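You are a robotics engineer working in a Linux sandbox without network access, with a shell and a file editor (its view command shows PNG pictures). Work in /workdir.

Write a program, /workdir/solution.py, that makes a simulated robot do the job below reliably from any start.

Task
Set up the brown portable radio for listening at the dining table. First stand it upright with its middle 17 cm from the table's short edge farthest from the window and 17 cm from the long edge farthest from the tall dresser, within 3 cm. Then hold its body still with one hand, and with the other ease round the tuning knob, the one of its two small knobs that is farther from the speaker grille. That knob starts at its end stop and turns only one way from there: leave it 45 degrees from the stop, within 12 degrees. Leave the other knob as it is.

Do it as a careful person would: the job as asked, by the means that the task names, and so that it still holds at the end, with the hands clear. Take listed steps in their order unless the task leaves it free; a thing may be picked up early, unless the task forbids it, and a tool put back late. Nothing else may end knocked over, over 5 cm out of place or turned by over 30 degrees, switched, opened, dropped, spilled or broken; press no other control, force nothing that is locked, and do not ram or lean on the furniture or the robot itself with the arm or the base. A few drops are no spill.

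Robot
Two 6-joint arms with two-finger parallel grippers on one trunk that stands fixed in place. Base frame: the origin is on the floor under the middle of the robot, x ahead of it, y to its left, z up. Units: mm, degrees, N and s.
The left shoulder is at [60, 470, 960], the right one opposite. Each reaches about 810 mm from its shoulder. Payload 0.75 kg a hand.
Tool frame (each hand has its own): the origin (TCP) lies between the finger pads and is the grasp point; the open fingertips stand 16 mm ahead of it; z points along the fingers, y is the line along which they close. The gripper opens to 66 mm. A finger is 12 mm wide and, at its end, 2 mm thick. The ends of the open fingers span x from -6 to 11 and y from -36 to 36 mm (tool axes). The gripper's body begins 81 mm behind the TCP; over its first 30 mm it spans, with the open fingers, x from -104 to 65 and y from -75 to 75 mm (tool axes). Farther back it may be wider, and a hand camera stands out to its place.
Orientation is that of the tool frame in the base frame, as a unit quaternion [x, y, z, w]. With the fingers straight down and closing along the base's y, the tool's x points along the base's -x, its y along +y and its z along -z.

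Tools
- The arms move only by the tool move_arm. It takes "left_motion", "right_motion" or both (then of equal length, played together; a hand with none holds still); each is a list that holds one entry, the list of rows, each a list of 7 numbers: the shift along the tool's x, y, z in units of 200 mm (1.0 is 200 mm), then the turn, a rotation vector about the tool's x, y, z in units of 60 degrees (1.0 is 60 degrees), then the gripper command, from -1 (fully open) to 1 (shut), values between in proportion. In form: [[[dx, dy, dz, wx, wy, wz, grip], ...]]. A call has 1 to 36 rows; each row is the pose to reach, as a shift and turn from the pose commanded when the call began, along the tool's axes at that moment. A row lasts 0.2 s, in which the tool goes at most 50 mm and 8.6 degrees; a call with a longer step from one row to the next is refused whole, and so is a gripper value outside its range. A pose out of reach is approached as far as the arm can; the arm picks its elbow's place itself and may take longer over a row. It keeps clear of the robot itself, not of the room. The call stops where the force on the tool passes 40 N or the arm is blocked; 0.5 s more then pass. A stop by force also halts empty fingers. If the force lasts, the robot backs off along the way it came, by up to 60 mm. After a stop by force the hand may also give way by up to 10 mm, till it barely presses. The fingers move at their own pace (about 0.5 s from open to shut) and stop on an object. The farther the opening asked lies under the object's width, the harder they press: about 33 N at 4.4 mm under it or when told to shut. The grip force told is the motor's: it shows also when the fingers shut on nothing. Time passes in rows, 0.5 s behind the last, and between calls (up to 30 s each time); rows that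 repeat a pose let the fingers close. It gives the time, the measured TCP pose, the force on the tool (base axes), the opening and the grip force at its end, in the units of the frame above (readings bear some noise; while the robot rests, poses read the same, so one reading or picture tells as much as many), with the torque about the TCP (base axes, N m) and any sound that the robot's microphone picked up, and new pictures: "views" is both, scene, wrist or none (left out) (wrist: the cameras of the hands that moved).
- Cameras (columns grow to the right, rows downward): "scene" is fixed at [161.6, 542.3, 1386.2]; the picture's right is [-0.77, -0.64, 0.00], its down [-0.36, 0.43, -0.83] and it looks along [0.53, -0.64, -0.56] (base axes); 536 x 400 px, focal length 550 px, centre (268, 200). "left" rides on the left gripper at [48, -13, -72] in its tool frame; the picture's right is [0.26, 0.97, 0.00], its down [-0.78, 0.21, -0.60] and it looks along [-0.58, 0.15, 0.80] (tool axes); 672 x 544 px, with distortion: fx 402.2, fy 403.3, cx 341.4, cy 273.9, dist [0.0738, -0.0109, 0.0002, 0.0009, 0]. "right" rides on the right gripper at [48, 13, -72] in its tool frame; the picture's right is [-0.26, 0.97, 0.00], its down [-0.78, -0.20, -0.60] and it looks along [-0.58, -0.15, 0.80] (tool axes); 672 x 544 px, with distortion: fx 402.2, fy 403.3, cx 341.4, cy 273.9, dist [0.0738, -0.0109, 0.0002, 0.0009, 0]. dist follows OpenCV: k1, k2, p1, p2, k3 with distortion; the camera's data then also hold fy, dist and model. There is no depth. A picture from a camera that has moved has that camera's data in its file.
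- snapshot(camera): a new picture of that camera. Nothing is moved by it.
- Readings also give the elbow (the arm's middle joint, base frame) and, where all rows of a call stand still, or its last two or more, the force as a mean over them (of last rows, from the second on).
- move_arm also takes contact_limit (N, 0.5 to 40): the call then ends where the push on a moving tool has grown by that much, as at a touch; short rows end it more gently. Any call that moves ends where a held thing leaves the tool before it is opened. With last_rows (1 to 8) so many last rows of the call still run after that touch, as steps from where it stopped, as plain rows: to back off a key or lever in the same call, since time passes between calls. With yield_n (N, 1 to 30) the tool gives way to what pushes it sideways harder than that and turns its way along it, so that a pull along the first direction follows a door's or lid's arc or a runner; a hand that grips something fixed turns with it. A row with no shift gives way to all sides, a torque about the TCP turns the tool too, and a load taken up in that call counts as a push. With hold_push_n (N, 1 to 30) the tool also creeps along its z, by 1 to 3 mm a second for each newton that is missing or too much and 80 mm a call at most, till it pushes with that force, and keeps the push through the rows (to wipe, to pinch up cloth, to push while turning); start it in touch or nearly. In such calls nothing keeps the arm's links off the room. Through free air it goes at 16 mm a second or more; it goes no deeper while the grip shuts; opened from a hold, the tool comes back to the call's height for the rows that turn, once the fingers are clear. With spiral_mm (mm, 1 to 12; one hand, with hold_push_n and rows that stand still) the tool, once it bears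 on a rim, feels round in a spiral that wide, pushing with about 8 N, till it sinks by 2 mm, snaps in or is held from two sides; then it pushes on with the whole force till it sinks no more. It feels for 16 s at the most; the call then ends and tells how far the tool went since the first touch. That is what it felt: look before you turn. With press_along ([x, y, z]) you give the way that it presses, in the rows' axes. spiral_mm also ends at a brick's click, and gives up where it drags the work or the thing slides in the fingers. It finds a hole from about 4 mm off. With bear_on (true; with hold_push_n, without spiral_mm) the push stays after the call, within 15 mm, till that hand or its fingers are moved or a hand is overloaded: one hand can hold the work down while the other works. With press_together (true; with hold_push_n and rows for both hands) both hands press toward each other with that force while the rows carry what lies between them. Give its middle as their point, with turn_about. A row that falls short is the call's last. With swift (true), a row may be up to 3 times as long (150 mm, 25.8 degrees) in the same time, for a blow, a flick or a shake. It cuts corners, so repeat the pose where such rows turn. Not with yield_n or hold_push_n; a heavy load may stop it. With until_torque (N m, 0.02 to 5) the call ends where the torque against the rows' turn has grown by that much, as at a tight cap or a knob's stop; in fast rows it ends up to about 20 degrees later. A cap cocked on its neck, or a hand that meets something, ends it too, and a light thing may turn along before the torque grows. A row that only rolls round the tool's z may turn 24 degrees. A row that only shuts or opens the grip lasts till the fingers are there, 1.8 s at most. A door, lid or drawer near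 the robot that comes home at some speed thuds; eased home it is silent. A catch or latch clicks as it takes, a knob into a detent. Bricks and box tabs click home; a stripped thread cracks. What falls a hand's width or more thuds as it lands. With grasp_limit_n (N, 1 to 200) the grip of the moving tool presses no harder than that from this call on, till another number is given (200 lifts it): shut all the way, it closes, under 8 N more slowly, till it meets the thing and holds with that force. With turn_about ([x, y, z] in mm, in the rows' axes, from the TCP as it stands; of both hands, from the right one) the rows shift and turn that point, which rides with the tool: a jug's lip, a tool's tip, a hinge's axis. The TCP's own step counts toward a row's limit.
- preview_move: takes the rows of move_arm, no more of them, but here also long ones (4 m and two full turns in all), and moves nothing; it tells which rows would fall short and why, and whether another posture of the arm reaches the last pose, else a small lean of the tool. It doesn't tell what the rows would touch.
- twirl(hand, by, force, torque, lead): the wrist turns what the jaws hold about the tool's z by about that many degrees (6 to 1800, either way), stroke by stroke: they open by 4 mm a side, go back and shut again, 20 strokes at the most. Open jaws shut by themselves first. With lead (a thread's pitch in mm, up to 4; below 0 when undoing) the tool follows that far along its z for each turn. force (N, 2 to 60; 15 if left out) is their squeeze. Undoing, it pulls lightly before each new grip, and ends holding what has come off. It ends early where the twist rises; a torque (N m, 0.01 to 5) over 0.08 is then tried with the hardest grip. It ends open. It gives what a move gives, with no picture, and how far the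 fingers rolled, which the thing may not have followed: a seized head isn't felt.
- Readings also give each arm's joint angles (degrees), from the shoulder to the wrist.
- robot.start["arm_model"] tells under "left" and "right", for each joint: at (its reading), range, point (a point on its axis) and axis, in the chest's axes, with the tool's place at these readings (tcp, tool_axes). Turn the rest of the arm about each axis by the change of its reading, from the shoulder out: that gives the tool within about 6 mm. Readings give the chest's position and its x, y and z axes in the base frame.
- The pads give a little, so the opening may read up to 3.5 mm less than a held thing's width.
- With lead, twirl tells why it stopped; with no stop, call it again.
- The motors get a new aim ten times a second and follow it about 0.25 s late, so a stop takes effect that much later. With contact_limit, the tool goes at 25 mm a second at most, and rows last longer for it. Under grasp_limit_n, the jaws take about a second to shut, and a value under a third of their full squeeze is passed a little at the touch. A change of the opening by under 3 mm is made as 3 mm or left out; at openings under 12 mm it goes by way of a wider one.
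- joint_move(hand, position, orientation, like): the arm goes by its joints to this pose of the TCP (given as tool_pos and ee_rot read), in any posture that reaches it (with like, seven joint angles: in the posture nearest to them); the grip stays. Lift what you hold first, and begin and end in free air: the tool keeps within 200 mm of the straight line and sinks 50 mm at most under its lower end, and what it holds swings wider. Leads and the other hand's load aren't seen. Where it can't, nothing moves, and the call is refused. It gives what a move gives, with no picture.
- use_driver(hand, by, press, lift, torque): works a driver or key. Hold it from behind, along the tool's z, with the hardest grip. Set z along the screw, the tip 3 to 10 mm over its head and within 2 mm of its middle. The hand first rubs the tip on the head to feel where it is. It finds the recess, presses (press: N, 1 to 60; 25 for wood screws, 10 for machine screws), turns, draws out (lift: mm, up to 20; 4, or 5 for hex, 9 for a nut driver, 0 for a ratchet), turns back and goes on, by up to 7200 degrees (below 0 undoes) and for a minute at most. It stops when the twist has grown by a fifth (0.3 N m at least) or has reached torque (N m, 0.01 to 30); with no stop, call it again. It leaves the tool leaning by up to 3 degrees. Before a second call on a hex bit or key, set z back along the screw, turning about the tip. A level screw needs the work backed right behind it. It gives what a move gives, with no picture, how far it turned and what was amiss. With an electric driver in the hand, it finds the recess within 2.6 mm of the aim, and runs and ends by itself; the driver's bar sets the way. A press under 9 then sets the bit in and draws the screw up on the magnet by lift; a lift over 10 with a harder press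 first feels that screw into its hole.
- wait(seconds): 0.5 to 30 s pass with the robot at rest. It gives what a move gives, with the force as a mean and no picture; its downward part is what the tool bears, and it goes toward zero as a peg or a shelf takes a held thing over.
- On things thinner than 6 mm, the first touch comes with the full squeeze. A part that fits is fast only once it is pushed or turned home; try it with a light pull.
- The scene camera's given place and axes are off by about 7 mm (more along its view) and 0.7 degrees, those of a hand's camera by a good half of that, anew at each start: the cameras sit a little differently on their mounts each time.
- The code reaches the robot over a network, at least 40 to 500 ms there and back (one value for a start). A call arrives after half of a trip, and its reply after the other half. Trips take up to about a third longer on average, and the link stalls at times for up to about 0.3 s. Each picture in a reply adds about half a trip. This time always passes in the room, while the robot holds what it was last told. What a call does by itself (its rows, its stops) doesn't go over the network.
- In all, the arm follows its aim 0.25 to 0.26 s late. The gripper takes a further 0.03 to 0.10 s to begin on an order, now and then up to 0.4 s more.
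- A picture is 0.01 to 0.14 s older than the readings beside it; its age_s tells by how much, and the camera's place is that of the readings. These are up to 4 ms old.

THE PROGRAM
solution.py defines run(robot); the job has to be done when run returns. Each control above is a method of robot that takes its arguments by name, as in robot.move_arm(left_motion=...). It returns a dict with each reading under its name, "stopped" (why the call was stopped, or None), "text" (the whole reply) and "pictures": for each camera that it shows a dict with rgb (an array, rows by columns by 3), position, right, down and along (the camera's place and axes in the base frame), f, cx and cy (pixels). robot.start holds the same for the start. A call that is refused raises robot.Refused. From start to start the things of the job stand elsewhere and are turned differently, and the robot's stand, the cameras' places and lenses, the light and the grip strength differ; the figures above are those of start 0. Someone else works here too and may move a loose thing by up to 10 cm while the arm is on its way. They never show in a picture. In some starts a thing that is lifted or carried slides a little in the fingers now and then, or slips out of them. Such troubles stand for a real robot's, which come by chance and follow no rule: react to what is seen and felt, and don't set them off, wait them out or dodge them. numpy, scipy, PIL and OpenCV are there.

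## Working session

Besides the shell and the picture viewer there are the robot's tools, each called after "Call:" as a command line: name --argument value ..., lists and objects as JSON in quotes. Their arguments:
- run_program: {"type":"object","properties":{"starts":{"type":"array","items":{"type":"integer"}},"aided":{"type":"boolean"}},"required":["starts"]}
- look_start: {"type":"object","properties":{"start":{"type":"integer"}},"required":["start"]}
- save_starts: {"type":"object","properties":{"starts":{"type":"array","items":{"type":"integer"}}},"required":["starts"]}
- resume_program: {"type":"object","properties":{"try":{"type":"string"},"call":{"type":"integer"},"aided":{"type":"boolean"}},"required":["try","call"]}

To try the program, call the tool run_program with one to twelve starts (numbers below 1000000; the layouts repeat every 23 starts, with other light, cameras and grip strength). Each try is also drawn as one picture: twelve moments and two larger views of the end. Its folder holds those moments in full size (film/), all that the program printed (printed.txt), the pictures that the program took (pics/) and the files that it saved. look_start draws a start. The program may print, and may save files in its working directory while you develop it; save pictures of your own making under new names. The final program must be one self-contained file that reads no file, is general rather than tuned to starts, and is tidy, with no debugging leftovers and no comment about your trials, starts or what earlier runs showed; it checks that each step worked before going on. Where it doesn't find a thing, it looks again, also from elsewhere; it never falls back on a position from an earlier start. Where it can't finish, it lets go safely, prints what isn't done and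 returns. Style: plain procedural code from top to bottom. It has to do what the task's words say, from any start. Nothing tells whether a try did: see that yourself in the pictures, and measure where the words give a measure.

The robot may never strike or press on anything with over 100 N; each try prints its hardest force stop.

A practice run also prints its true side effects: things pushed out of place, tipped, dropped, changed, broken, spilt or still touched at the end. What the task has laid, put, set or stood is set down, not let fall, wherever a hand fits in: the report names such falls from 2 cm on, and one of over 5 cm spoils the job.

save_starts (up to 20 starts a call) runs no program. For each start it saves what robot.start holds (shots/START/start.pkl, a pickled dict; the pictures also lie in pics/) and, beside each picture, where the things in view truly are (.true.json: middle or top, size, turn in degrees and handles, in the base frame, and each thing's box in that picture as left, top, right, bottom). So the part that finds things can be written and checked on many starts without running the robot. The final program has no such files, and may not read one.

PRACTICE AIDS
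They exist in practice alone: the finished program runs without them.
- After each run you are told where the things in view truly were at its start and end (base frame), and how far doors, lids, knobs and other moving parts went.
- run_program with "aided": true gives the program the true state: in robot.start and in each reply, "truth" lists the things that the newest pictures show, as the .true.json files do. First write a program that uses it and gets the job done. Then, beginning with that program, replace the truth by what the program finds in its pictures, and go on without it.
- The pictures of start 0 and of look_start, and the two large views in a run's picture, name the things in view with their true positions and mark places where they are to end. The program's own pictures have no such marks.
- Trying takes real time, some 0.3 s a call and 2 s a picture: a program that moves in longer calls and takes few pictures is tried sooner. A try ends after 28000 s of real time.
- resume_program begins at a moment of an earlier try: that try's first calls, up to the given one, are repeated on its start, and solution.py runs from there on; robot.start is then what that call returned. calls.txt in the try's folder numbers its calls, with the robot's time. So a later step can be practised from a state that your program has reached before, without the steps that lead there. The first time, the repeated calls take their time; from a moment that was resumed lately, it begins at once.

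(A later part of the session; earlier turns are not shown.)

Call:
run_program --starts '[460,461,471,476,498,453,454,455,456,457,458,459]'

```text
start 460: the program ran to its end; ended at 175 s after 98 calls; force stops 0; side effects: none; picture: runs/058_start460/film.png
truly, at the start (base frame, mm): radio middle [600.0, 59.0, 856.0], turned -90.0 degrees; dining table top [1096.0, 318.0, 760.0], turned -135.0 degrees; radio tuning knob middle [548.0, -40.0, 816.0], turned to 0.0 degrees (shut 0.0, open 270.0); radio volume knob middle [548.0, 7.0, 816.0], turned to 0.0 degrees (shut 0.0, open 270.0)
truly, at the end (base frame, mm): radio middle [494.0, 105.0, 856.0], turned -40.0 degrees; radio tuning knob middle [536.0, 2.0, 816.0], turned to 44.9 degrees (shut 0.0, open 270.0)
truly, parts that move: radio tuning knob turns from 0 (shut) to 270 (open) degrees: 0 at the start, 0 to 44.9 on the way, 44.9 at the end; radio volume knob turns from 0 (shut) to 270 (open) degrees: 0 at the start, 0 to 0 on the way, 0 at the end
Done: the radio stands 6 mm from its place, with its tuning knob turned.

start 461: the program ran to its end; ended at 156 s after 96 calls; force stops 0; side effects: none; picture: runs/058_start461/film.png
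truly, at the start (base frame, mm): radio middle [523.0, -64.0, 856.0], turned -90.0 degrees; radio tuning knob middle [472.0, -163.0, 816.0], turned to 0.0 degrees (shut 0.0, open 270.0); radio volume knob middle [472.0, -116.0, 816.0], turned to 0.0 degrees (shut 0.0, open 270.0)
truly, at the end (base frame, mm): radio middle [458.0, 73.0, 856.0], turned -49.0 degrees; radio tuning knob middle [485.0, -35.0, 816.0], turned to 44.6 degrees (shut 0.0, open 270.0)
truly, parts that move: radio tuning knob turns from 0 (shut) to 270 (open) degrees: 0 at the start, 0 to 44.6 on the way, 44.6 at the end; radio volume knob turns from 0 (shut) to 270 (open) degrees: 0 at the start, 0 to 0 on the way, 0 at the end
Done: the radio stands 3 mm from its place, with its tuning knob turned.

start 471: the program ran to its end; ended at 155 s after 100 calls; force stops 0; side effects: none; picture: runs/058_start471/film.png
truly, at the start (base frame, mm): radio middle [581.0, -3.0, 856.0], turned -90.0 degrees; dining table top [1096.0, 247.0, 760.0], turned -135.0 degrees; radio tuning knob middle [529.0, -102.0, 816.0], turned to 0.0 degrees (shut 0.0, open 270.0); radio volume knob middle [529.0, -55.0, 816.0], turned to 0.0 degrees (shut 0.0, open 270.0)
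truly, at the end (base frame, mm): radio middle [485.0, 40.0, 856.0], turned -45.0 degrees; radio tuning knob middle [519.0, -66.0, 816.0], turned to 44.1 degrees (shut 0.0, open 270.0)
truly, parts that move: radio tuning knob turns from 0 (shut) to 270 (open) degrees: 0 at the start, 0 to 44.2 on the way, 44.1 at the end; radio volume knob turns from 0 (shut) to 270 (open) degrees: 0 at the start, 0 to 0.1 on the way, 0 at the end
Done: the radio stands 6 mm from its place, with its tuning knob turned.

start 476: the program ran to its end; ended at 153 s after 92 calls; force stops 0; side effects: none; picture: runs/058_start476/film.png
truly, at the start (base frame, mm): radio middle [636.0, 170.0, 856.0], turned -90.0 degrees; dining table top [1096.0, 318.0, 760.0], turned -135.0 degrees; radio tuning knob middle [585.0, 72.0, 816.0], turned to 0.0 degrees (shut 0.0, open 270.0); radio volume knob middle [585.0, 118.0, 816.0], turned to 0.0 degrees (shut 0.0, open 270.0)
truly, at the end (base frame, mm): radio middle [478.0, 111.0, 856.0], turned -54.0 degrees; radio tuning knob middle [494.0, 0.0, 816.0], turned to 45.5 degrees (shut 0.0, open 270.0)
truly, parts that move: radio tuning knob turns from 0 (shut) to 270 (open) degrees: 0 at the start, 0 to 45.5 on the way, 45.5 at the end; radio volume knob turns from 0 (shut) to 270 (open) degrees: 0 at the start, 0 to 0 on the way, 0 at the end
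Done: the radio stands 9 mm from its place, with its tuning knob turned.

start 498: the program ran to its end; ended at 286 s after 173 calls; force stops 0; side effects: none; picture: runs/058_start498/film.png
truly, at the start (base frame, mm): radio middle [567.0, 22.0, 856.0], turned -90.0 degrees; dining table top [1061.0, 71.0, 760.0], turned -135.0 degrees; radio tuning knob middle [516.0, -77.0, 816.0], turned to 0.0 degrees (shut 0.0, open 270.0); radio volume knob middle [516.0, -30.0, 816.0], turned to 0.0 degrees (shut 0.0, open 270.0)
truly, at the end (base frame, mm): radio middle [452.0, -135.0, 856.0], turned -73.0 degrees; radio tuning knob middle [431.0, -244.0, 816.0], turned to 47.3 degrees (shut 0.0, open 270.0); radio volume knob middle [417.0, -200.0, 816.0], turned to 0.0 degrees (shut 0.0, open 270.0)
truly, parts that move: radio tuning knob turns from 0 (shut) to 270 (open) degrees: 0 at the start, 0 to 47.3 on the way, 47.3 at the end; radio volume knob turns from 0 (shut) to 270 (open) degrees: 0 at the start, 0 to 0 on the way, 0 at the end
Done: the radio stands 7 mm from its place, with its tuning knob turned.

start 453: the program ran to its end; ended at 145 s after 93 calls; force stops 0; side effects: none; picture: runs/058_start453/film.png
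truly, at the start (base frame, mm): radio middle [636.0, 170.0, 856.0], turned -90.0 degrees; dining table top [1096.0, 318.0, 760.0], turned -135.0 degrees; radio tuning knob middle [585.0, 72.0, 816.0], turned to 0.0 degrees (shut 0.0, open 270.0); radio volume knob middle [585.0, 118.0, 816.0], turned to 0.0 degrees (shut 0.0, open 270.0)
truly, at the end (base frame, mm): radio middle [479.0, 102.0, 856.0], turned -54.0 degrees; radio tuning knob middle [496.0, -8.0, 816.0], turned to 45.3 degrees (shut 0.0, open 270.0)
truly, parts that move: radio tuning knob turns from 0 (shut) to 270 (open) degrees: 0 at the start, 0 to 45.3 on the way, 45.3 at the end; radio volume knob turns from 0 (shut) to 270 (open) degrees: 0 at the start, 0 to 0 on the way, 0 at the end
Done: the radio stands 12 mm from its place, with its tuning knob turned.

start 454: the program ran to its end; ended at 157 s after 89 calls; force stops 0; side effects: none; picture: runs/058_start454/film.png
truly, at the start (base frame, mm): radio middle [523.0, 28.0, 856.0], turned -90.0 degrees; radio tuning knob middle [471.0, -71.0, 816.0], turned to 0.0 degrees (shut 0.0, open 270.0); radio volume knob middle [471.0, -24.0, 816.0], turned to 0.0 degrees (shut 0.0, open 270.0)
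truly, at the end (base frame, mm): radio middle [528.0, 142.0, 856.0], turned -48.0 degrees; radio tuning knob middle [556.0, 34.0, 816.0], turned to 46.5 degrees (shut 0.0, open 270.0)
truly, parts that move: radio tuning knob turns from 0 (shut) to 270 (open) degrees: 0 at the start, 0 to 46.6 on the way, 46.5 at the end; radio volume knob turns from 0 (shut) to 270 (open) degrees: 0 at the start, 0 to 0 on the way, 0 at the end
Done: the radio stands 4 mm from its place, with its tuning knob turned.

start 455: the program ran to its end; ended at 217 s after 142 calls; force stops 0; side effects: none; picture: runs/058_start455/film.png
truly, at the start (base frame, mm): radio middle [571.0, 215.0, 856.0], turned -90.0 degrees; dining table top [1096.0, 318.0, 760.0], turned -135.0 degrees; radio tuning knob middle [519.0, 116.0, 816.0], turned to 0.0 degrees (shut 0.0, open 270.0); radio volume knob middle [519.0, 163.0, 816.0], turned to 0.0 degrees (shut 0.0, open 270.0)
truly, at the end (base frame, mm): radio middle [494.0, 106.0, 856.0], turned -67.0 degrees; radio tuning knob middle [485.0, -5.0, 816.0], turned to 44.6 degrees (shut 0.0, open 270.0)
truly, parts that move: radio tuning knob turns from 0 (shut) to 270 (open) degrees: 0 at the start, 0 to 44.6 on the way, 44.6 at the end; radio volume knob turns from 0 (shut) to 270 (open) degrees: 0 at the start, 0 to 0 on the way, 0 at the end
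Done: the radio stands 5 mm from its place, with its tuning knob turned.

start 456: the program ran to its end; ended at 141 s after 87 calls; force stops 0; side effects: none; picture: runs/058_start456/film.png
truly, at the start (base frame, mm): radio middle [384.0, 69.0, 856.0], turned -90.0 degrees; dining table top [1061.0, 283.0, 760.0], turned -135.0 degrees; radio tuning knob middle [333.0, -30.0, 816.0], turned to 0.0 degrees (shut 0.0, open 270.0); radio volume knob middle [333.0, 17.0, 816.0], turned to 0.0 degrees (shut 0.0, open 270.0)
truly, at the end (base frame, mm): radio middle [463.0, 83.0, 856.0], turned -67.0 degrees; radio tuning knob middle [454.0, -28.0, 816.0], turned to 44.7 degrees (shut 0.0, open 270.0)
truly, parts that move: radio tuning knob turns from 0 (shut) to 270 (open) degrees: 0 at the start, 0 to 44.7 on the way, 44.7 at the end; radio volume knob turns from 0 (shut) to 270 (open) degrees: 0 at the start, 0 to 0 on the way, 0 at the end
Done: the radio stands 13 mm from its place, with its tuning knob turned.

start 457: the program ran to its end; ended at 141 s after 86 calls; force stops 0; side effects: none; picture: runs/058_start457/film.png
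truly, at the start (base frame, mm): radio middle [554.0, 154.0, 856.0], turned -90.0 degrees; dining table top [1096.0, 318.0, 760.0], turned -135.0 degrees; radio tuning knob middle [503.0, 55.0, 816.0], turned to 0.0 degrees (shut 0.0, open 270.0); radio volume knob middle [503.0, 102.0, 816.0], turned to 0.0 degrees (shut 0.0, open 270.0)
truly, at the end (base frame, mm): radio middle [491.0, 107.0, 856.0], turned -70.0 degrees; dining table top [1096.0, 318.0, 760.0], turned -135.0 degrees; radio tuning knob middle [477.0, -3.0, 816.0], turned to 45.7 degrees (shut 0.0, open 270.0)
truly, parts that move: radio tuning knob turns from 0 (shut) to 270 (open) degrees: 0 at the start, 0 to 45.7 on the way, 45.7 at the end; radio volume knob turns from 0 (shut) to 270 (open) degrees: 0 at the start, 0 to 0 on the way, 0 at the end
Done: the radio stands 2 mm from its place, with its tuning knob turned.

start 458: the program ran to its end; ended at 146 s after 92 calls; force stops 0; side effects: none; picture: runs/058_start458/film.png
truly, at the start (base frame, mm): radio middle [503.0, 191.0, 856.0], turned -90.0 degrees; dining table top [1061.0, 283.0, 760.0], turned -135.0 degrees; radio tuning knob middle [451.0, 92.0, 816.0], turned to 0.0 degrees (shut 0.0, open 270.0); radio volume knob middle [451.0, 139.0, 816.0], turned to 0.0 degrees (shut 0.0, open 270.0)
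truly, at the end (base frame, mm): radio middle [459.0, 71.0, 856.0], turned -69.0 degrees; dining table top [1061.0, 283.0, 760.0], turned -135.0 degrees; radio tuning knob middle [447.0, -40.0, 816.0], turned to 45.8 degrees (shut 0.0, open 270.0)
truly, parts that move: radio tuning knob turns from 0 (shut) to 270 (open) degrees: 0 at the start, 0 to 45.8 on the way, 45.8 at the end; radio volume knob turns from 0 (shut) to 270 (open) degrees: 0 at the start, 0 to 0 on the way, 0 at the end
Done: the radio stands 4 mm from its place, with its tuning knob turned.

start 459: the program ran to its end; ended at 202 s after 120 calls; force stops 0; side effects: none; picture: runs/058_start459/film.png
truly, at the start (base frame, mm): radio middle [568.0, 91.0, 856.0], turned -90.0 degrees; dining table top [1061.0, 283.0, 760.0], turned -135.0 degrees; radio tuning knob middle [517.0, -8.0, 816.0], turned to 0.0 degrees (shut 0.0, open 270.0); radio volume knob middle [517.0, 39.0, 816.0], turned to 0.0 degrees (shut 0.0, open 270.0)
truly, at the end (base frame, mm): radio middle [460.0, 71.0, 856.0], turned -61.0 degrees; dining table top [1061.0, 283.0, 760.0], turned -135.0 degrees; radio tuning knob middle [462.0, -41.0, 816.0], turned to 44.0 degrees (shut 0.0, open 270.0)
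truly, parts that move: radio tuning knob turns from 0 (shut) to 270 (open) degrees: 0 at the start, 0 to 44 on the way, 44 at the end; radio volume knob turns from 0 (shut) to 270 (open) degrees: 0 at the start, 0 to 0 on the way, 0 at the end
Done: the radio stands 5 mm from its place, with its tuning knob turned.
```

View /workdir/runs/058_start498/film.png

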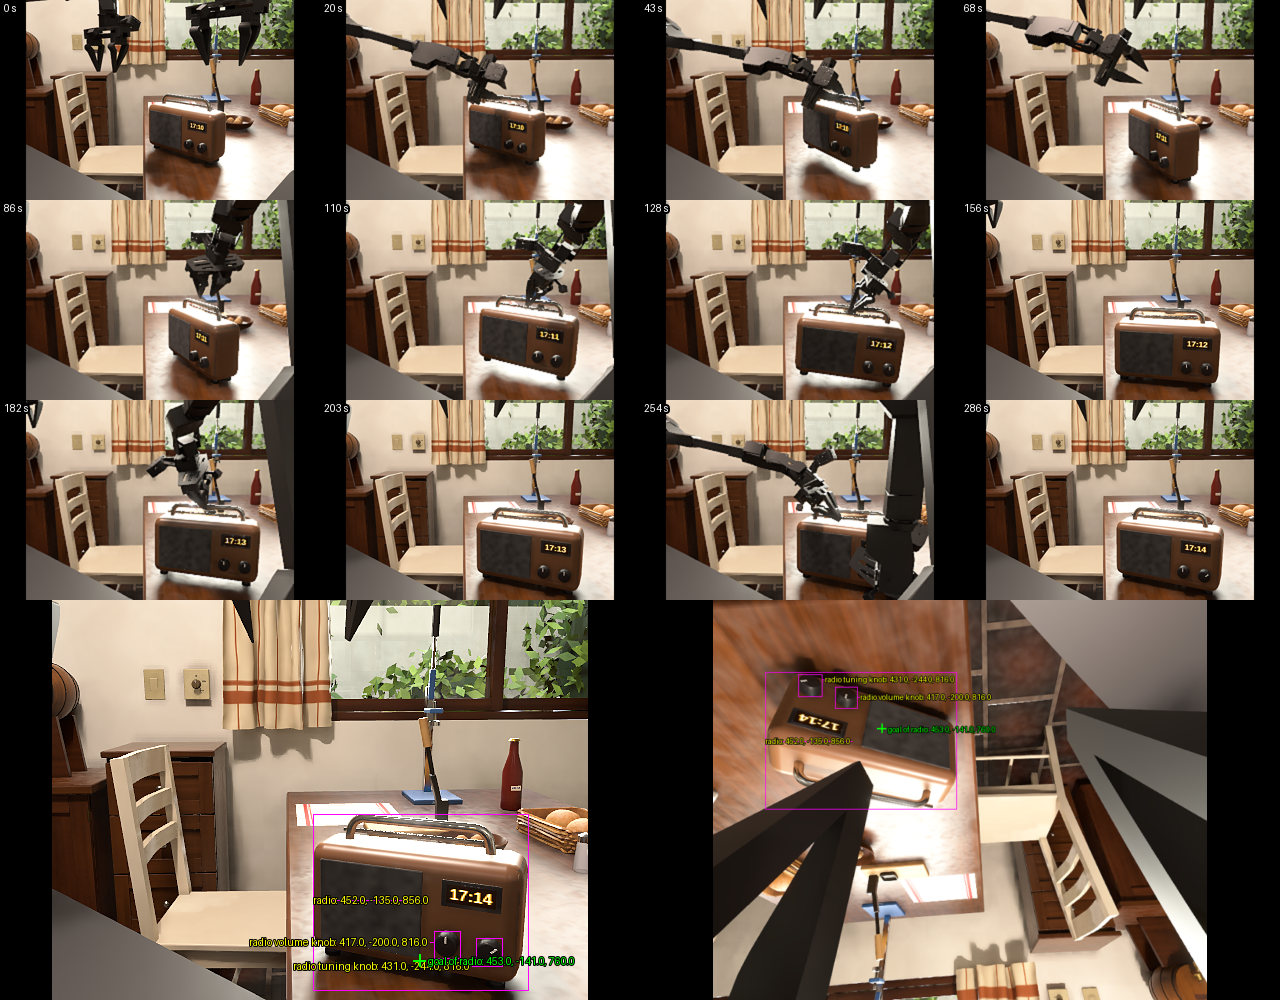

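Call:
run_program --starts '[462,463,464,465,466,467,468,469,470,472,473,474]'

```text
start 462: the program ran to its end; ended at 169 s after 96 calls; force stops 0; side effects: none; picture: runs/059_start462/film.png
truly, at the start (base frame, mm): radio middle [600.0, -22.0, 856.0], turned -90.0 degrees; dining table top [1061.0, 283.0, 760.0], turned -135.0 degrees; radio tuning knob middle [548.0, -121.0, 816.0], turned to 0.0 degrees (shut 0.0, open 270.0); radio volume knob middle [548.0, -74.0, 816.0], turned to 0.0 degrees (shut 0.0, open 270.0)
truly, at the end (base frame, mm): radio middle [460.0, 79.0, 856.0], turned -51.0 degrees; radio tuning knob middle [482.0, -30.0, 816.0], turned to 44.3 degrees (shut 0.0, open 270.0)
truly, parts that move: radio tuning knob turns from 0 (shut) to 270 (open) degrees: 0 at the start, 0 to 44.3 on the way, 44.3 at the end; radio volume knob turns from 0 (shut) to 270 (open) degrees: 0 at the start, 0 to 0 on the way, 0 at the end
Done: the radio stands 7 mm from its place, with its tuning knob turned.

start 463: the program ran to its end; ended at 252 s after 126 calls; force stops 0; side effects: none; picture: runs/059_start463/film.png
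truly, at the start (base frame, mm): radio middle [477.0, 182.0, 856.0], turned -90.0 degrees; dining table top [1096.0, 318.0, 760.0], turned -135.0 degrees; radio tuning knob middle [426.0, 84.0, 816.0], turned to 0.0 degrees (shut 0.0, open 270.0); radio volume knob middle [426.0, 130.0, 816.0], turned to 0.0 degrees (shut 0.0, open 270.0)
truly, at the end (base frame, mm): radio middle [483.0, 108.0, 856.0], turned -78.0 degrees; dining table top [1096.0, 318.0, 760.0], turned -135.0 degrees; radio tuning knob middle [454.0, 0.0, 816.0], turned to 45.1 degrees (shut 0.0, open 270.0)
truly, parts that move: radio tuning knob turns from 0 (shut) to 270 (open) degrees: 0 at the start, 0 to 45.1 on the way, 45.1 at the end; radio volume knob turns from 0 (shut) to 270 (open) degrees: 0 at the start, 0 to 0 on the way, 0 at the end
Done: the radio stands 7 mm from its place, with its tuning knob turned.

start 464: the program ran to its end; ended at 146 s after 97 calls; force stops 0; side effects: none; picture: runs/059_start464/film.png
truly, at the start (base frame, mm): radio middle [531.0, 116.0, 856.0], turned -90.0 degrees; dining table top [1061.0, 283.0, 760.0], turned -135.0 degrees; radio tuning knob middle [480.0, 17.0, 816.0], turned to 0.0 degrees (shut 0.0, open 270.0); radio volume knob middle [480.0, 64.0, 816.0], turned to 0.0 degrees (shut 0.0, open 270.0)
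truly, at the end (base frame, mm): radio middle [456.0, 77.0, 856.0], turned -75.0 degrees; radio tuning knob middle [432.0, -32.0, 816.0], turned to 41.6 degrees (shut 0.0, open 270.0)
truly, parts that move: radio tuning knob turns from 0 (shut) to 270 (open) degrees: 0 at the start, 0 to 46.5 on the way, 41.6 at the end; radio volume knob turns from 0 (shut) to 270 (open) degrees: 0 at the start, 0 to 0 on the way, 0 at the end
Done: the radio stands 4 mm from its place, with its tuning knob turned.

start 465: the program ran to its end; ended at 155 s after 88 calls; force stops 0; side effects: none; picture: runs/059_start465/film.png
truly, at the start (base frame, mm): radio middle [520.0, -13.0, 856.0], turned -90.0 degrees; dining table top [1061.0, 283.0, 760.0], turned -135.0 degrees; radio tuning knob middle [468.0, -111.0, 816.0], turned to 0.0 degrees (shut 0.0, open 270.0); radio volume knob middle [468.0, -65.0, 816.0], turned to 0.0 degrees (shut 0.0, open 270.0)
truly, at the end (base frame, mm): radio middle [455.0, 82.0, 856.0], turned -61.0 degrees; dining table top [1061.0, 283.0, 760.0], turned -135.0 degrees; radio tuning knob middle [458.0, -29.0, 816.0], turned to 45.3 degrees (shut 0.0, open 270.0)
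truly, parts that move: radio tuning knob turns from 0 (shut) to 270 (open) degrees: 0 at the start, 0 to 45.3 on the way, 45.3 at the end; radio volume knob turns from 0 (shut) to 270 (open) degrees: 0 at the start, 0 to 0 on the way, 0 at the end
Done: the radio stands 6 mm from its place, with its tuning knob turned.

start 466: the program ran to its end; ended at 198 s after 126 calls; force stops 0; side effects: none; picture: runs/059_start466/film.png
truly, at the start (base frame, mm): radio middle [455.0, 110.0, 856.0], turned -90.0 degrees; radio tuning knob middle [404.0, 11.0, 816.0], turned to 0.0 degrees (shut 0.0, open 270.0); radio volume knob middle [404.0, 58.0, 816.0], turned to 0.0 degrees (shut 0.0, open 270.0)
truly, at the end (base frame, mm): radio middle [453.0, -3.0, 856.0], turned -68.0 degrees; radio tuning knob middle [441.0, -114.0, 816.0], turned to 45.2 degrees (shut 0.0, open 270.0); radio volume knob middle [424.0, -70.0, 816.0], turned to 0.0 degrees (shut 0.0, open 270.0)
truly, parts that move: radio tuning knob turns from 0 (shut) to 270 (open) degrees: 0 at the start, 0 to 45.2 on the way, 45.2 at the end; radio volume knob turns from 0 (shut) to 270 (open) degrees: 0 at the start, 0 to 0 on the way, 0 at the end
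Done: the radio stands 7 mm from its place, with its tuning knob turned.

start 467: the program ran to its end; ended at 160 s after 89 calls; force stops 0; side effects: none; picture: runs/059_start467/film.png
truly, at the start (base frame, mm): radio middle [455.0, -18.0, 856.0], turned -90.0 degrees; dining table top [1061.0, 283.0, 760.0], turned -135.0 degrees; radio tuning knob middle [404.0, -116.0, 816.0], turned to 0.0 degrees (shut 0.0, open 270.0); radio volume knob middle [404.0, -70.0, 816.0], turned to 0.0 degrees (shut 0.0, open 270.0)
truly, at the end (base frame, mm): radio middle [457.0, 79.0, 856.0], turned -55.0 degrees; dining table top [1061.0, 283.0, 760.0], turned -135.0 degrees; radio tuning knob middle [472.0, -32.0, 816.0], turned to 45.9 degrees (shut 0.0, open 270.0)
truly, parts that move: radio tuning knob turns from 0 (shut) to 270 (open) degrees: 0 at the start, 0 to 45.9 on the way, 45.9 at the end; radio volume knob turns from 0 (shut) to 270 (open) degrees: 0 at the start, 0 to 0 on the way, 0 at the end
Done: the radio stands 4 mm from its place, with its tuning knob turned.

start 468: the program ran to its end; ended at 148 s after 93 calls; force stops 0; side effects: none; picture: runs/059_start468/film.png
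truly, at the start (base frame, mm): radio middle [523.0, 237.0, 856.0], turned -90.0 degrees; dining table top [1096.0, 318.0, 760.0], turned -135.0 degrees; radio tuning knob middle [472.0, 138.0, 816.0], turned to 0.0 degrees (shut 0.0, open 270.0); radio volume knob middle [472.0, 185.0, 816.0], turned to 0.0 degrees (shut 0.0, open 270.0)
truly, at the end (base frame, mm): radio middle [484.0, 102.0, 856.0], turned -68.0 degrees; radio tuning knob middle [473.0, -9.0, 816.0], turned to 45.5 degrees (shut 0.0, open 270.0)
truly, parts that move: radio tuning knob turns from 0 (shut) to 270 (open) degrees: 0 at the start, 0 to 45.8 on the way, 45.5 at the end; radio volume knob turns from 0 (shut) to 270 (open) degrees: 0 at the start, 0 to 0 on the way, 0 at the end
Done: the radio stands 7 mm from its place, with its tuning knob turned.

start 469: the program ran to its end; ended at 168 s after 88 calls; force stops 0; side effects: none; picture: runs/059_start469/film.png
truly, at the start (base frame, mm): radio middle [456.0, -1.0, 856.0], turned -90.0 degrees; dining table top [1131.0, 212.0, 760.0], turned -135.0 degrees; radio tuning knob middle [405.0, -100.0, 816.0], turned to 0.0 degrees (shut 0.0, open 270.0); radio volume knob middle [405.0, -53.0, 816.0], turned to 0.0 degrees (shut 0.0, open 270.0)
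truly, at the end (base frame, mm): radio middle [518.0, 10.0, 856.0], turned -58.0 degrees; radio tuning knob middle [527.0, -101.0, 816.0], turned to 43.6 degrees (shut 0.0, open 270.0)
truly, parts that move: radio tuning knob turns from 0 (shut) to 270 (open) degrees: 0 at the start, 0 to 43.6 on the way, 43.6 at the end; radio volume knob turns from 0 (shut) to 270 (open) degrees: 0 at the start, 0 to 0 on the way, 0 at the end
Done: the radio stands 3 mm from its place, with its tuning knob turned.

start 470: the program ran to its end; ended at 157 s after 95 calls; force stops 0; side effects: none; picture: runs/059_start470/film.png
truly, at the start (base frame, mm): radio middle [600.0, 216.0, 856.0], turned -90.0 degrees; dining table top [1061.0, 283.0, 760.0], turned -135.0 degrees; radio tuning knob middle [549.0, 118.0, 816.0], turned to 0.0 degrees (shut 0.0, open 270.0); radio volume knob middle [549.0, 164.0, 816.0], turned to 0.0 degrees (shut 0.0, open 270.0); cordless phone middle [728.0, -91.0, 773.0], turned -95.0 degrees
truly, at the end (base frame, mm): radio middle [452.0, 79.0, 856.0], turned -68.0 degrees; dining table top [1061.0, 283.0, 760.0], turned -135.0 degrees; radio tuning knob middle [442.0, -32.0, 816.0], turned to 44.5 degrees (shut 0.0, open 270.0)
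truly, parts that move: radio tuning knob turns from 0 (shut) to 270 (open) degrees: 0 at the start, 0 to 44.5 on the way, 44.5 at the end; radio volume knob turns from 0 (shut) to 270 (open) degrees: 0 at the start, 0 to 0 on the way, 0 at the end
Done: the radio stands 7 mm from its place, with its tuning knob turned.

start 472: the program ran to its end; ended at 133 s after 87 calls; force stops 0; side effects: none; picture: runs/059_start472/film.png
truly, at the start (base frame, mm): radio middle [537.0, -1.0, 856.0], turned -90.0 degrees; dining table top [1061.0, 141.0, 760.0], turned -135.0 degrees; radio tuning knob middle [485.0, -100.0, 816.0], turned to 0.0 degrees (shut 0.0, open 270.0); radio volume knob middle [485.0, -53.0, 816.0], turned to 0.0 degrees (shut 0.0, open 270.0)
truly, at the end (base frame, mm): radio middle [455.0, -69.0, 856.0], turned -77.0 degrees; radio tuning knob middle [428.0, -177.0, 816.0], turned to 45.4 degrees (shut 0.0, open 270.0); radio volume knob middle [417.0, -132.0, 816.0], turned to 0.0 degrees (shut 0.0, open 270.0)
truly, parts that move: radio tuning knob turns from 0 (shut) to 270 (open) degrees: 0 at the start, 0 to 45.4 on the way, 45.4 at the end; radio volume knob turns from 0 (shut) to 270 (open) degrees: 0 at the start, 0 to 0 on the way, 0 at the end
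Done: the radio stands 2 mm from its place, with its tuning knob turned.

start 473: the program ran to its end; ended at 201 s after 115 calls; force stops 0; side effects: none; picture: runs/059_start473/film.png
truly, at the start (base frame, mm): radio middle [544.0, 23.0, 856.0], turned -90.0 degrees; dining table top [1061.0, 141.0, 760.0], turned -135.0 degrees; radio tuning knob middle [493.0, -75.0, 816.0], turned to 0.0 degrees (shut 0.0, open 270.0); radio volume knob middle [493.0, -29.0, 816.0], turned to 0.0 degrees (shut 0.0, open 270.0)
truly, at the end (base frame, mm): radio middle [458.0, -65.0, 856.0], turned -77.0 degrees; dining table top [1061.0, 141.0, 760.0], turned -135.0 degrees; radio tuning knob middle [430.0, -172.0, 816.0], turned to 44.5 degrees (shut 0.0, open 270.0); radio volume knob middle [420.0, -127.0, 816.0], turned to 0.0 degrees (shut 0.0, open 270.0)
truly, parts that move: radio tuning knob turns from 0 (shut) to 270 (open) degrees: 0 at the start, 0 to 44.5 on the way, 44.5 at the end; radio volume knob turns from 0 (shut) to 270 (open) degrees: 0 at the start, 0 to 0 on the way, 0 at the end
Done: the radio stands 4 mm from its place, with its tuning knob turned.

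start 474: the program ran to its end; ended at 180 s after 117 calls; force stops 0; side effects: none; picture: runs/059_start474/film.png
truly, at the start (base frame, mm): radio middle [521.0, 199.0, 856.0], turned -90.0 degrees; dining table top [1061.0, 283.0, 760.0], turned -135.0 degrees; radio tuning knob middle [470.0, 101.0, 816.0], turned to 0.0 degrees (shut 0.0, open 270.0); radio volume knob middle [470.0, 147.0, 816.0], turned to 0.0 degrees (shut 0.0, open 270.0)
truly, at the end (base frame, mm): radio middle [461.0, 72.0, 856.0], turned -68.0 degrees; radio tuning knob middle [451.0, -39.0, 816.0], turned to 45.7 degrees (shut 0.0, open 270.0)
truly, parts that move: radio tuning knob turns from 0 (shut) to 270 (open) degrees: 0 at the start, 0 to 45.8 on the way, 45.7 at the end; radio volume knob turns from 0 (shut) to 270 (open) degrees: 0 at the start, 0 to 0 on the way, 0 at the end
Done: the radio stands 5 mm from its place, with its tuning knob turned.
```

```bash
cd /workdir && cmp solution.py tmp/final_v5.py && echo same; ls runs/059_start463 runs/059_start463/pics | head -40; head -c 1500 runs/059_start463/calls.txt; echo; grep -l -i -E 'slip|left the|thud|stopp' runs/058_*/calls.txt runs/059_*/calls.txt runs/058_*/printed.txt runs/059_*/printed.txt; cat runs/058_*/calls.txt runs/059_*/calls.txt | sed -E 's/[0-9.]+/N/g' | sort | uniq -c | sort -rn | head -20
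```

```text
same
runs/059_start463:
calls.txt
film
film.png
pics
printed.txt
solution.py

runs/059_start463/pics:
000_left.json
000_left.png
000_right.json
000_right.png
000_scene.json
000_scene.png
001_left.json
001_left.png
002_right.json
002_right.png
006_scene.json
006_scene.png
007_left.json
007_left.png
008_right.json
008_right.png
011_left.json
011_left.png
013_left.json
013_left.png
016_right.json
016_right.png
018_right.json
018_right.png
027_right.json
027_right.png
030_right.json
030_right.png
033_right.json
033_right.png
035_right.json
1 0.4 s snapshot
2 1.4 s snapshot
3 4.3 s move_arm
4 8.6 s move_arm
5 9.2 s snapshot
6 9.9 s snapshot
7 10.8 s snapshot
8 16.8 s move_arm
9 17.2 s snapshot
10 20.9 s move_arm
11 21.3 s snapshot
12 23.8 s move_arm
13 24.3 s snapshot
14 27.7 s move_arm
15 28.2 s snapshot
16 30.2 s move_arm
17 32.1 s move_arm
18 34.0 s move_arm
19 35.7 s move_arm
20 37.6 s move_arm
21 40.5 s move_arm
22 41.1 s snapshot
23 44.2 s move_arm
24 44.9 s snapshot
25 48.0 s move_arm
26 48.5 s snapshot
27 51.5 s move_arm
28 52.2 s snapshot
29 55.5 s move_arm
30 55.9 s snapshot
31 58.1 s move_arm
32 60.0 s move_arm
33 61.8 s move_arm
34 63.5 s move_arm
35 65.3 s move_arm
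36 67.2 s move_arm
37 68.9 s move_arm
38 70.6 s move_arm
39 72.2 s move_arm
40 74.6 s move_arm
41 77.0 s move_arm
42 79.2 s move_arm
43 83.5 s move_arm
44 84.1 s snapshot
45 84.8 s snapshot
46 85.5 s snapshot
47 91.5 s move_arm
48 92.0 s snapshot
49 95.6 s move_arm
50 96.0 s snapshot
51 98.4 s move_arm
52 98.9 s snapshot
53 102.0 s move_arm
54 102.5 s snapshot
55 104.4 s move_arm
56 106.4 s move_arm
57 108.2 s move_arm
58 110.0 s move_arm
59 111.8 s move_arm
60 114.6 s move_arm
61 115.0 s snapshot
62 118.4 s move_arm
63 118.8 s snapshot
64 121.9 s move_arm
65 122.4 s snapshot
66 124.4 s move_arm
67 126.3 s move_arm
68 128.1 s move_arm
69 129.8 s move_arm
70 131.7 s move_arm
71 133.5 s move_arm
72 135.3 s move_arm
73 137.2 s move_arm
74 138.9 s move_arm
75 140.6 s move_arm
76 143.0 s move_arm
77 145.4 s move_arm
78 147.6 s move_arm
79 152.
   1621 N N s move_arm
    812 N N s snapshot
     48 N N s joint_move
      4 N N s wait
```

View /workdir/runs/059_start463/film.png

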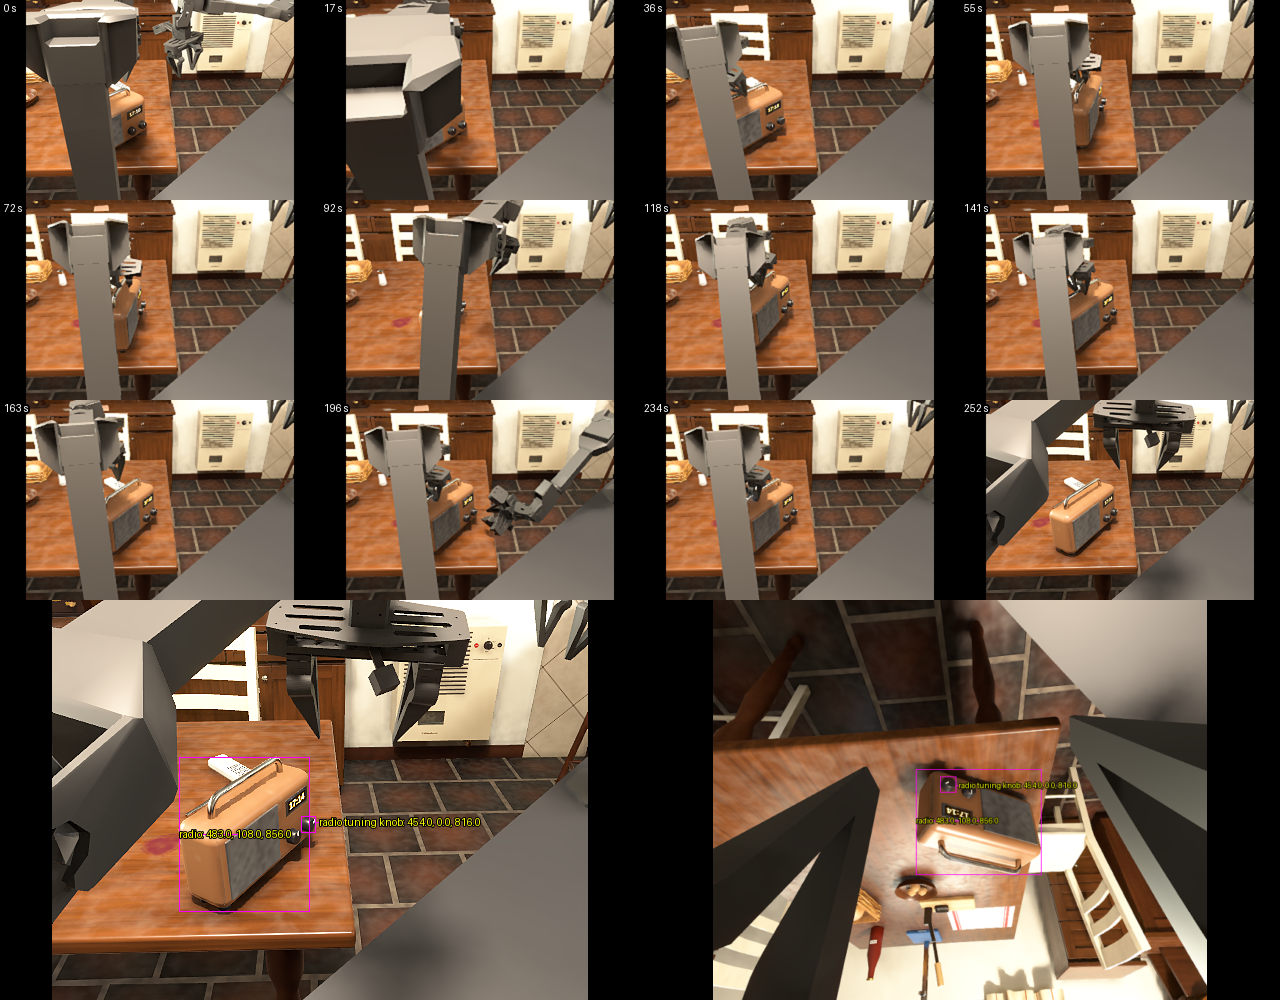

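```bash
cd /workdir && grep -B7 wait runs/058_*/calls.txt runs/059_*/calls.txt; python3 - <<'E'
import numpy as np
G={}
for ls,g in (((0,3,8,16,18,20),(488,106)),((1,2,4,5,7,10,14,19,21,22),(453,71)),((6,),(453,0)),((9,),(523,0)),((11,),(488,35)),((12,),(453,-71)),((13,),(453,-70)),((15,),(453,-141)),((17,),(523,142))):
    for l in ls: G[l]=g
E={460:(494,105),461:(458,73),471:(485,40),476:(478,111),498:(452,-135),453:(479,102),454:(528,142),455:(494,106),456:(463,83),457:(491,107),458:(459,71),459:(460,71),462:(460,79),463:(483,108),464:(456,77),465:(455,82),466:(453,-3),467:(457,79),468:(484,102),469:(518,10),470:(452,79),472:(455,-69),473:(458,-65),474:(461,72)}
d={s:round(float(np.hypot(*np.subtract(e,G[s%23]))),1) for s,e in E.items()}
print(d,max(d.values()),len({s%23 for s in E}))
E
```

```text
runs/058_start455/calls.txt-15 21.2 s snapshot
runs/058_start455/calls.txt-16 22.8 s move_arm
runs/058_start455/calls.txt-17 24.2 s move_arm
runs/058_start455/calls.txt-18 25.6 s move_arm
runs/058_start455/calls.txt-19 27.0 s move_arm
runs/058_start455/calls.txt-20 28.4 s move_arm
runs/058_start455/calls.txt-21 30.5 s move_arm
runs/058_start455/calls.txt:22 31.6 s wait
--
runs/058_start459/calls.txt-14 22.6 s move_arm
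runs/058_start459/calls.txt-15 24.2 s move_arm
runs/058_start459/calls.txt-16 24.4 s snapshot
runs/058_start459/calls.txt-17 26.0 s move_arm
runs/058_start459/calls.txt-18 27.8 s move_arm
runs/058_start459/calls.txt-19 29.3 s move_arm
runs/058_start459/calls.txt-20 31.0 s move_arm
runs/058_start459/calls.txt:21 32.2 s wait
--
runs/059_start473/calls.txt-17 27.7 s move_arm
runs/059_start473/calls.txt-18 29.3 s move_arm
runs/059_start473/calls.txt-19 30.8 s move_arm
runs/059_start473/calls.txt-20 32.4 s move_arm
runs/059_start473/calls.txt-21 34.4 s move_arm
runs/059_start473/calls.txt-22 34.7 s snapshot
runs/059_start473/calls.txt-23 36.0 s move_arm
runs/059_start473/calls.txt:24 37.2 s wait
--
runs/059_start474/calls.txt-25 34.9 s move_arm
runs/059_start474/calls.txt-26 35.0 s snapshot
runs/059_start474/calls.txt-27 37.1 s move_arm
runs/059_start474/calls.txt-28 37.2 s snapshot
runs/059_start474/calls.txt-29 39.2 s move_arm
runs/059_start474/calls.txt-30 39.2 s snapshot
runs/059_start474/calls.txt-31 41.9 s move_arm
runs/059_start474/calls.txt:32 43.0 s wait
{460: 6.1, 461: 5.4, 471: 5.8, 476: 11.2, 498: 6.1, 453: 9.8, 454: 5.0, 455: 6.0, 456: 15.6, 457: 3.2, 458: 6.0, 459: 7.0, 462: 10.6, 463: 5.4, 464: 6.7, 465: 11.2, 466: 3.0, 467: 8.9, 468: 5.7, 469: 11.2, 470: 8.1, 472: 2.8, 473: 7.1, 474: 8.1} 15.6 23
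```

```bash
cd /workdir && cmp solution.py runs/059_start474/solution.py && echo "solution.py is the file last run"; python3 - <<'E'
import ast,re
s=open('solution.py').read()
t=ast.parse(s)
names=[n.name for n in t.body if isinstance(n,(ast.FunctionDef,ast.ClassDef))]
for n in t.body:
    if isinstance(n,ast.Assign):
        names+=[x.id for tg in n.targets for x in ast.walk(tg) if isinstance(x,ast.Name)]
print("unused:",[n for n in names if len(re.findall(r'\b'+n+r'\b',s))<2])
print([l for l in s.split('\n') if 'print(' in l or l.strip()=='pass' or l.startswith(('import','from'))])
E
grep -n '#' solution.py | cut -c1-140
```

```text
solution.py is the file last run
unused: []
['import cv2', 'import numpy as np', 'from scipy.optimize import least_squares', 'from scipy.spatial.transform import Rotation', '        print("Done: the radio stands %.0f mm from its place, with its tuning knob turned." % miss)', '        print("Not done: %s, because %s" % (" and ".join(left_undone), why))']
11:# The job.
15:# The room: the robot stands at the table's corner that is farthest from window and dresser.
17:TABLE_RIM = 22.0  # how much of the top's side shows as wood from beyond the edge
19:# The radio.
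23:GRILLE = (-44.8, -18.3, 112.9, 27.2, 137.1)  # x, then from and to in y and in z
25:TUNING_KNOB, VOLUME_KNOB = np.array([-57.3, -98.7, 56.0]), np.array([-57.3, -51.7, 56.0])  # faces
28:HANDLE = (0.0, HANDLE_Z, 68.0, 5.0)  # a bar along y: x, z, half its straight length, and radius
31:# The robot.
36:# The arm's swing, the shoulder's rise and the elbow's bend: N m a degree, and N m each way.
39:HOLDING_TORQUE = 7.0  # N m: the shoulder neither sinks under the radio nor trips the force stop
41:# A finger's outline in tool axes, y counted outward from its pad: back, tip and inner edge.
45:# How the work is done.
46:# The left hand's x, y and z, and how far it is turned inward and raised; the right one mirrors it.
48:FINAL_YAWS = np.arange(0, 56, 2.5)  # the front toward the right arm, which turns the knob
52:PRYING_FORCE = 0.6  # N: open fingers that show more have something bearing on them
53:DISTANCE_DOUBT = (-11.0, 3.0)  # how far along its fingers a look at the handle may misplace a hand
54:KEEP_BACK = {"left": 0.19, "right": 0.3}  # mm along the handle for each degree of sideways lean
56:PRESSING_TORQUES = np.array([0.0, -7.0, 3.0])  # about 8 N down, beyond the friction
57:HOLD_ASIDE, HOLD_Z = 40.0, 172.0  # the holding hand's place, with its fingertips on the body's top
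59:PINCH_ON_KNOB = np.array([2.5, -0.7, 0.0])  # behind its face, and a little away from the other knob
61:KNOB_TORQUE = 0.6  # N m: more than this is taken for the stop
72:# ---------------------------------------------------------------- geometry
142:# ---------------------------------------------------------------- pictures
221:# ---------------------------------------------------------------- the fingers in a hand's picture
265:# ---------------------------------------------------------------- finding the radio
429:# ---------------------------------------------------------------- finding the table's corner
526:# ---------------------------------------------------------------- the arms
566:# ---------------------------------------------------------------- moving the arms
730:# ---------------------------------------------------------------- looking
780:        likely_way = tool[:3, 1] * [1, 1, 0.4]  # the hand's height is known best
787:# ---------------------------------------------------------------- surveying the table
880:# ---------------------------------------------------------------- taking the radio by its handle
947:# ---------------------------------------------------------------- carrying the radio
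1025:# ---------------------------------------------------------------- holding the radio
1059:# ---------------------------------------------------------------- turning the knob
1168:# ---------------------------------------------------------------- the job
```

View /workdir/runs/059_start474/film.png

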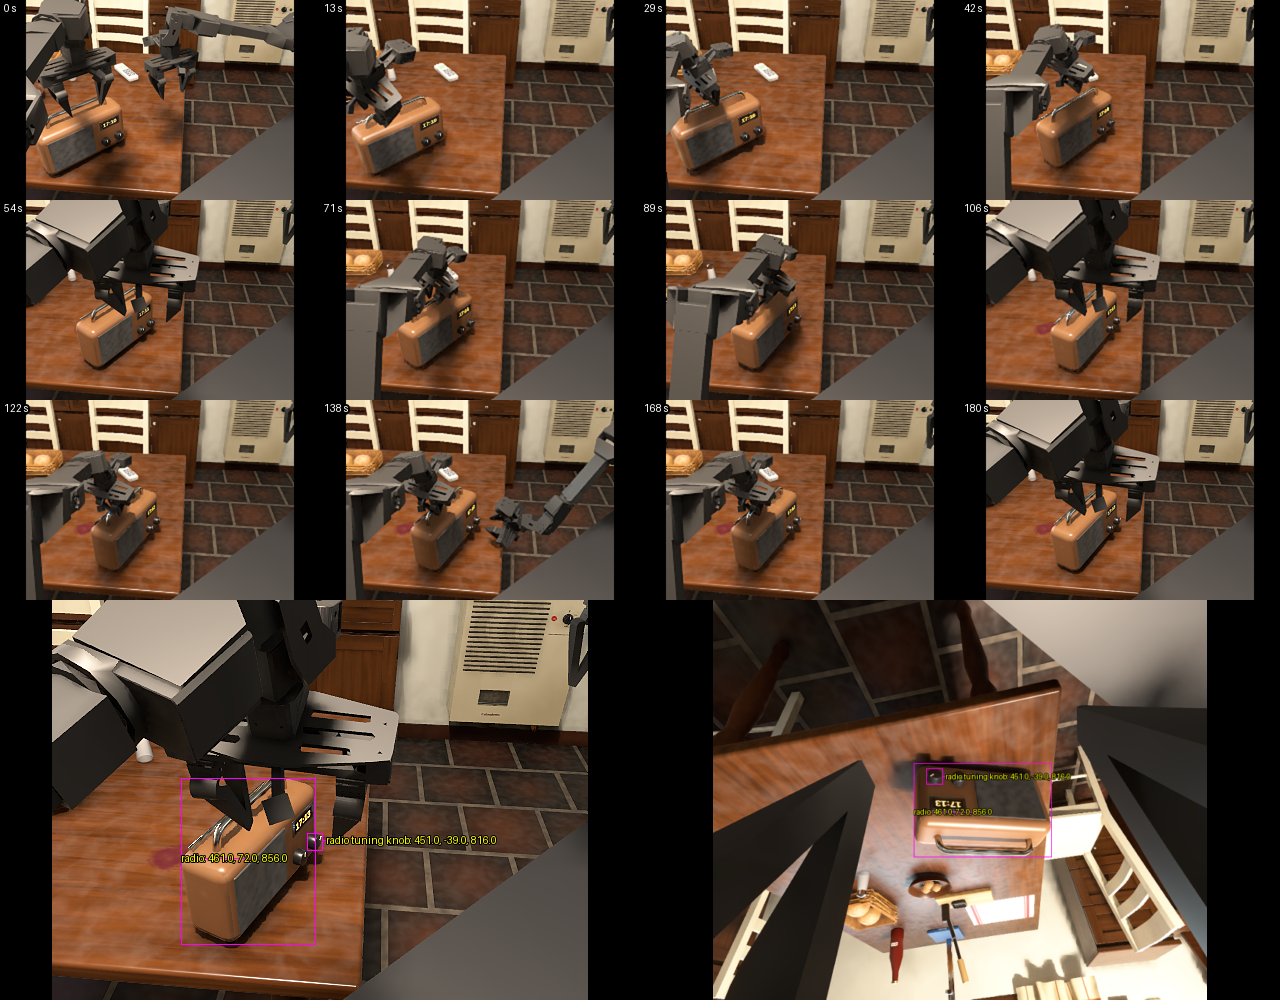

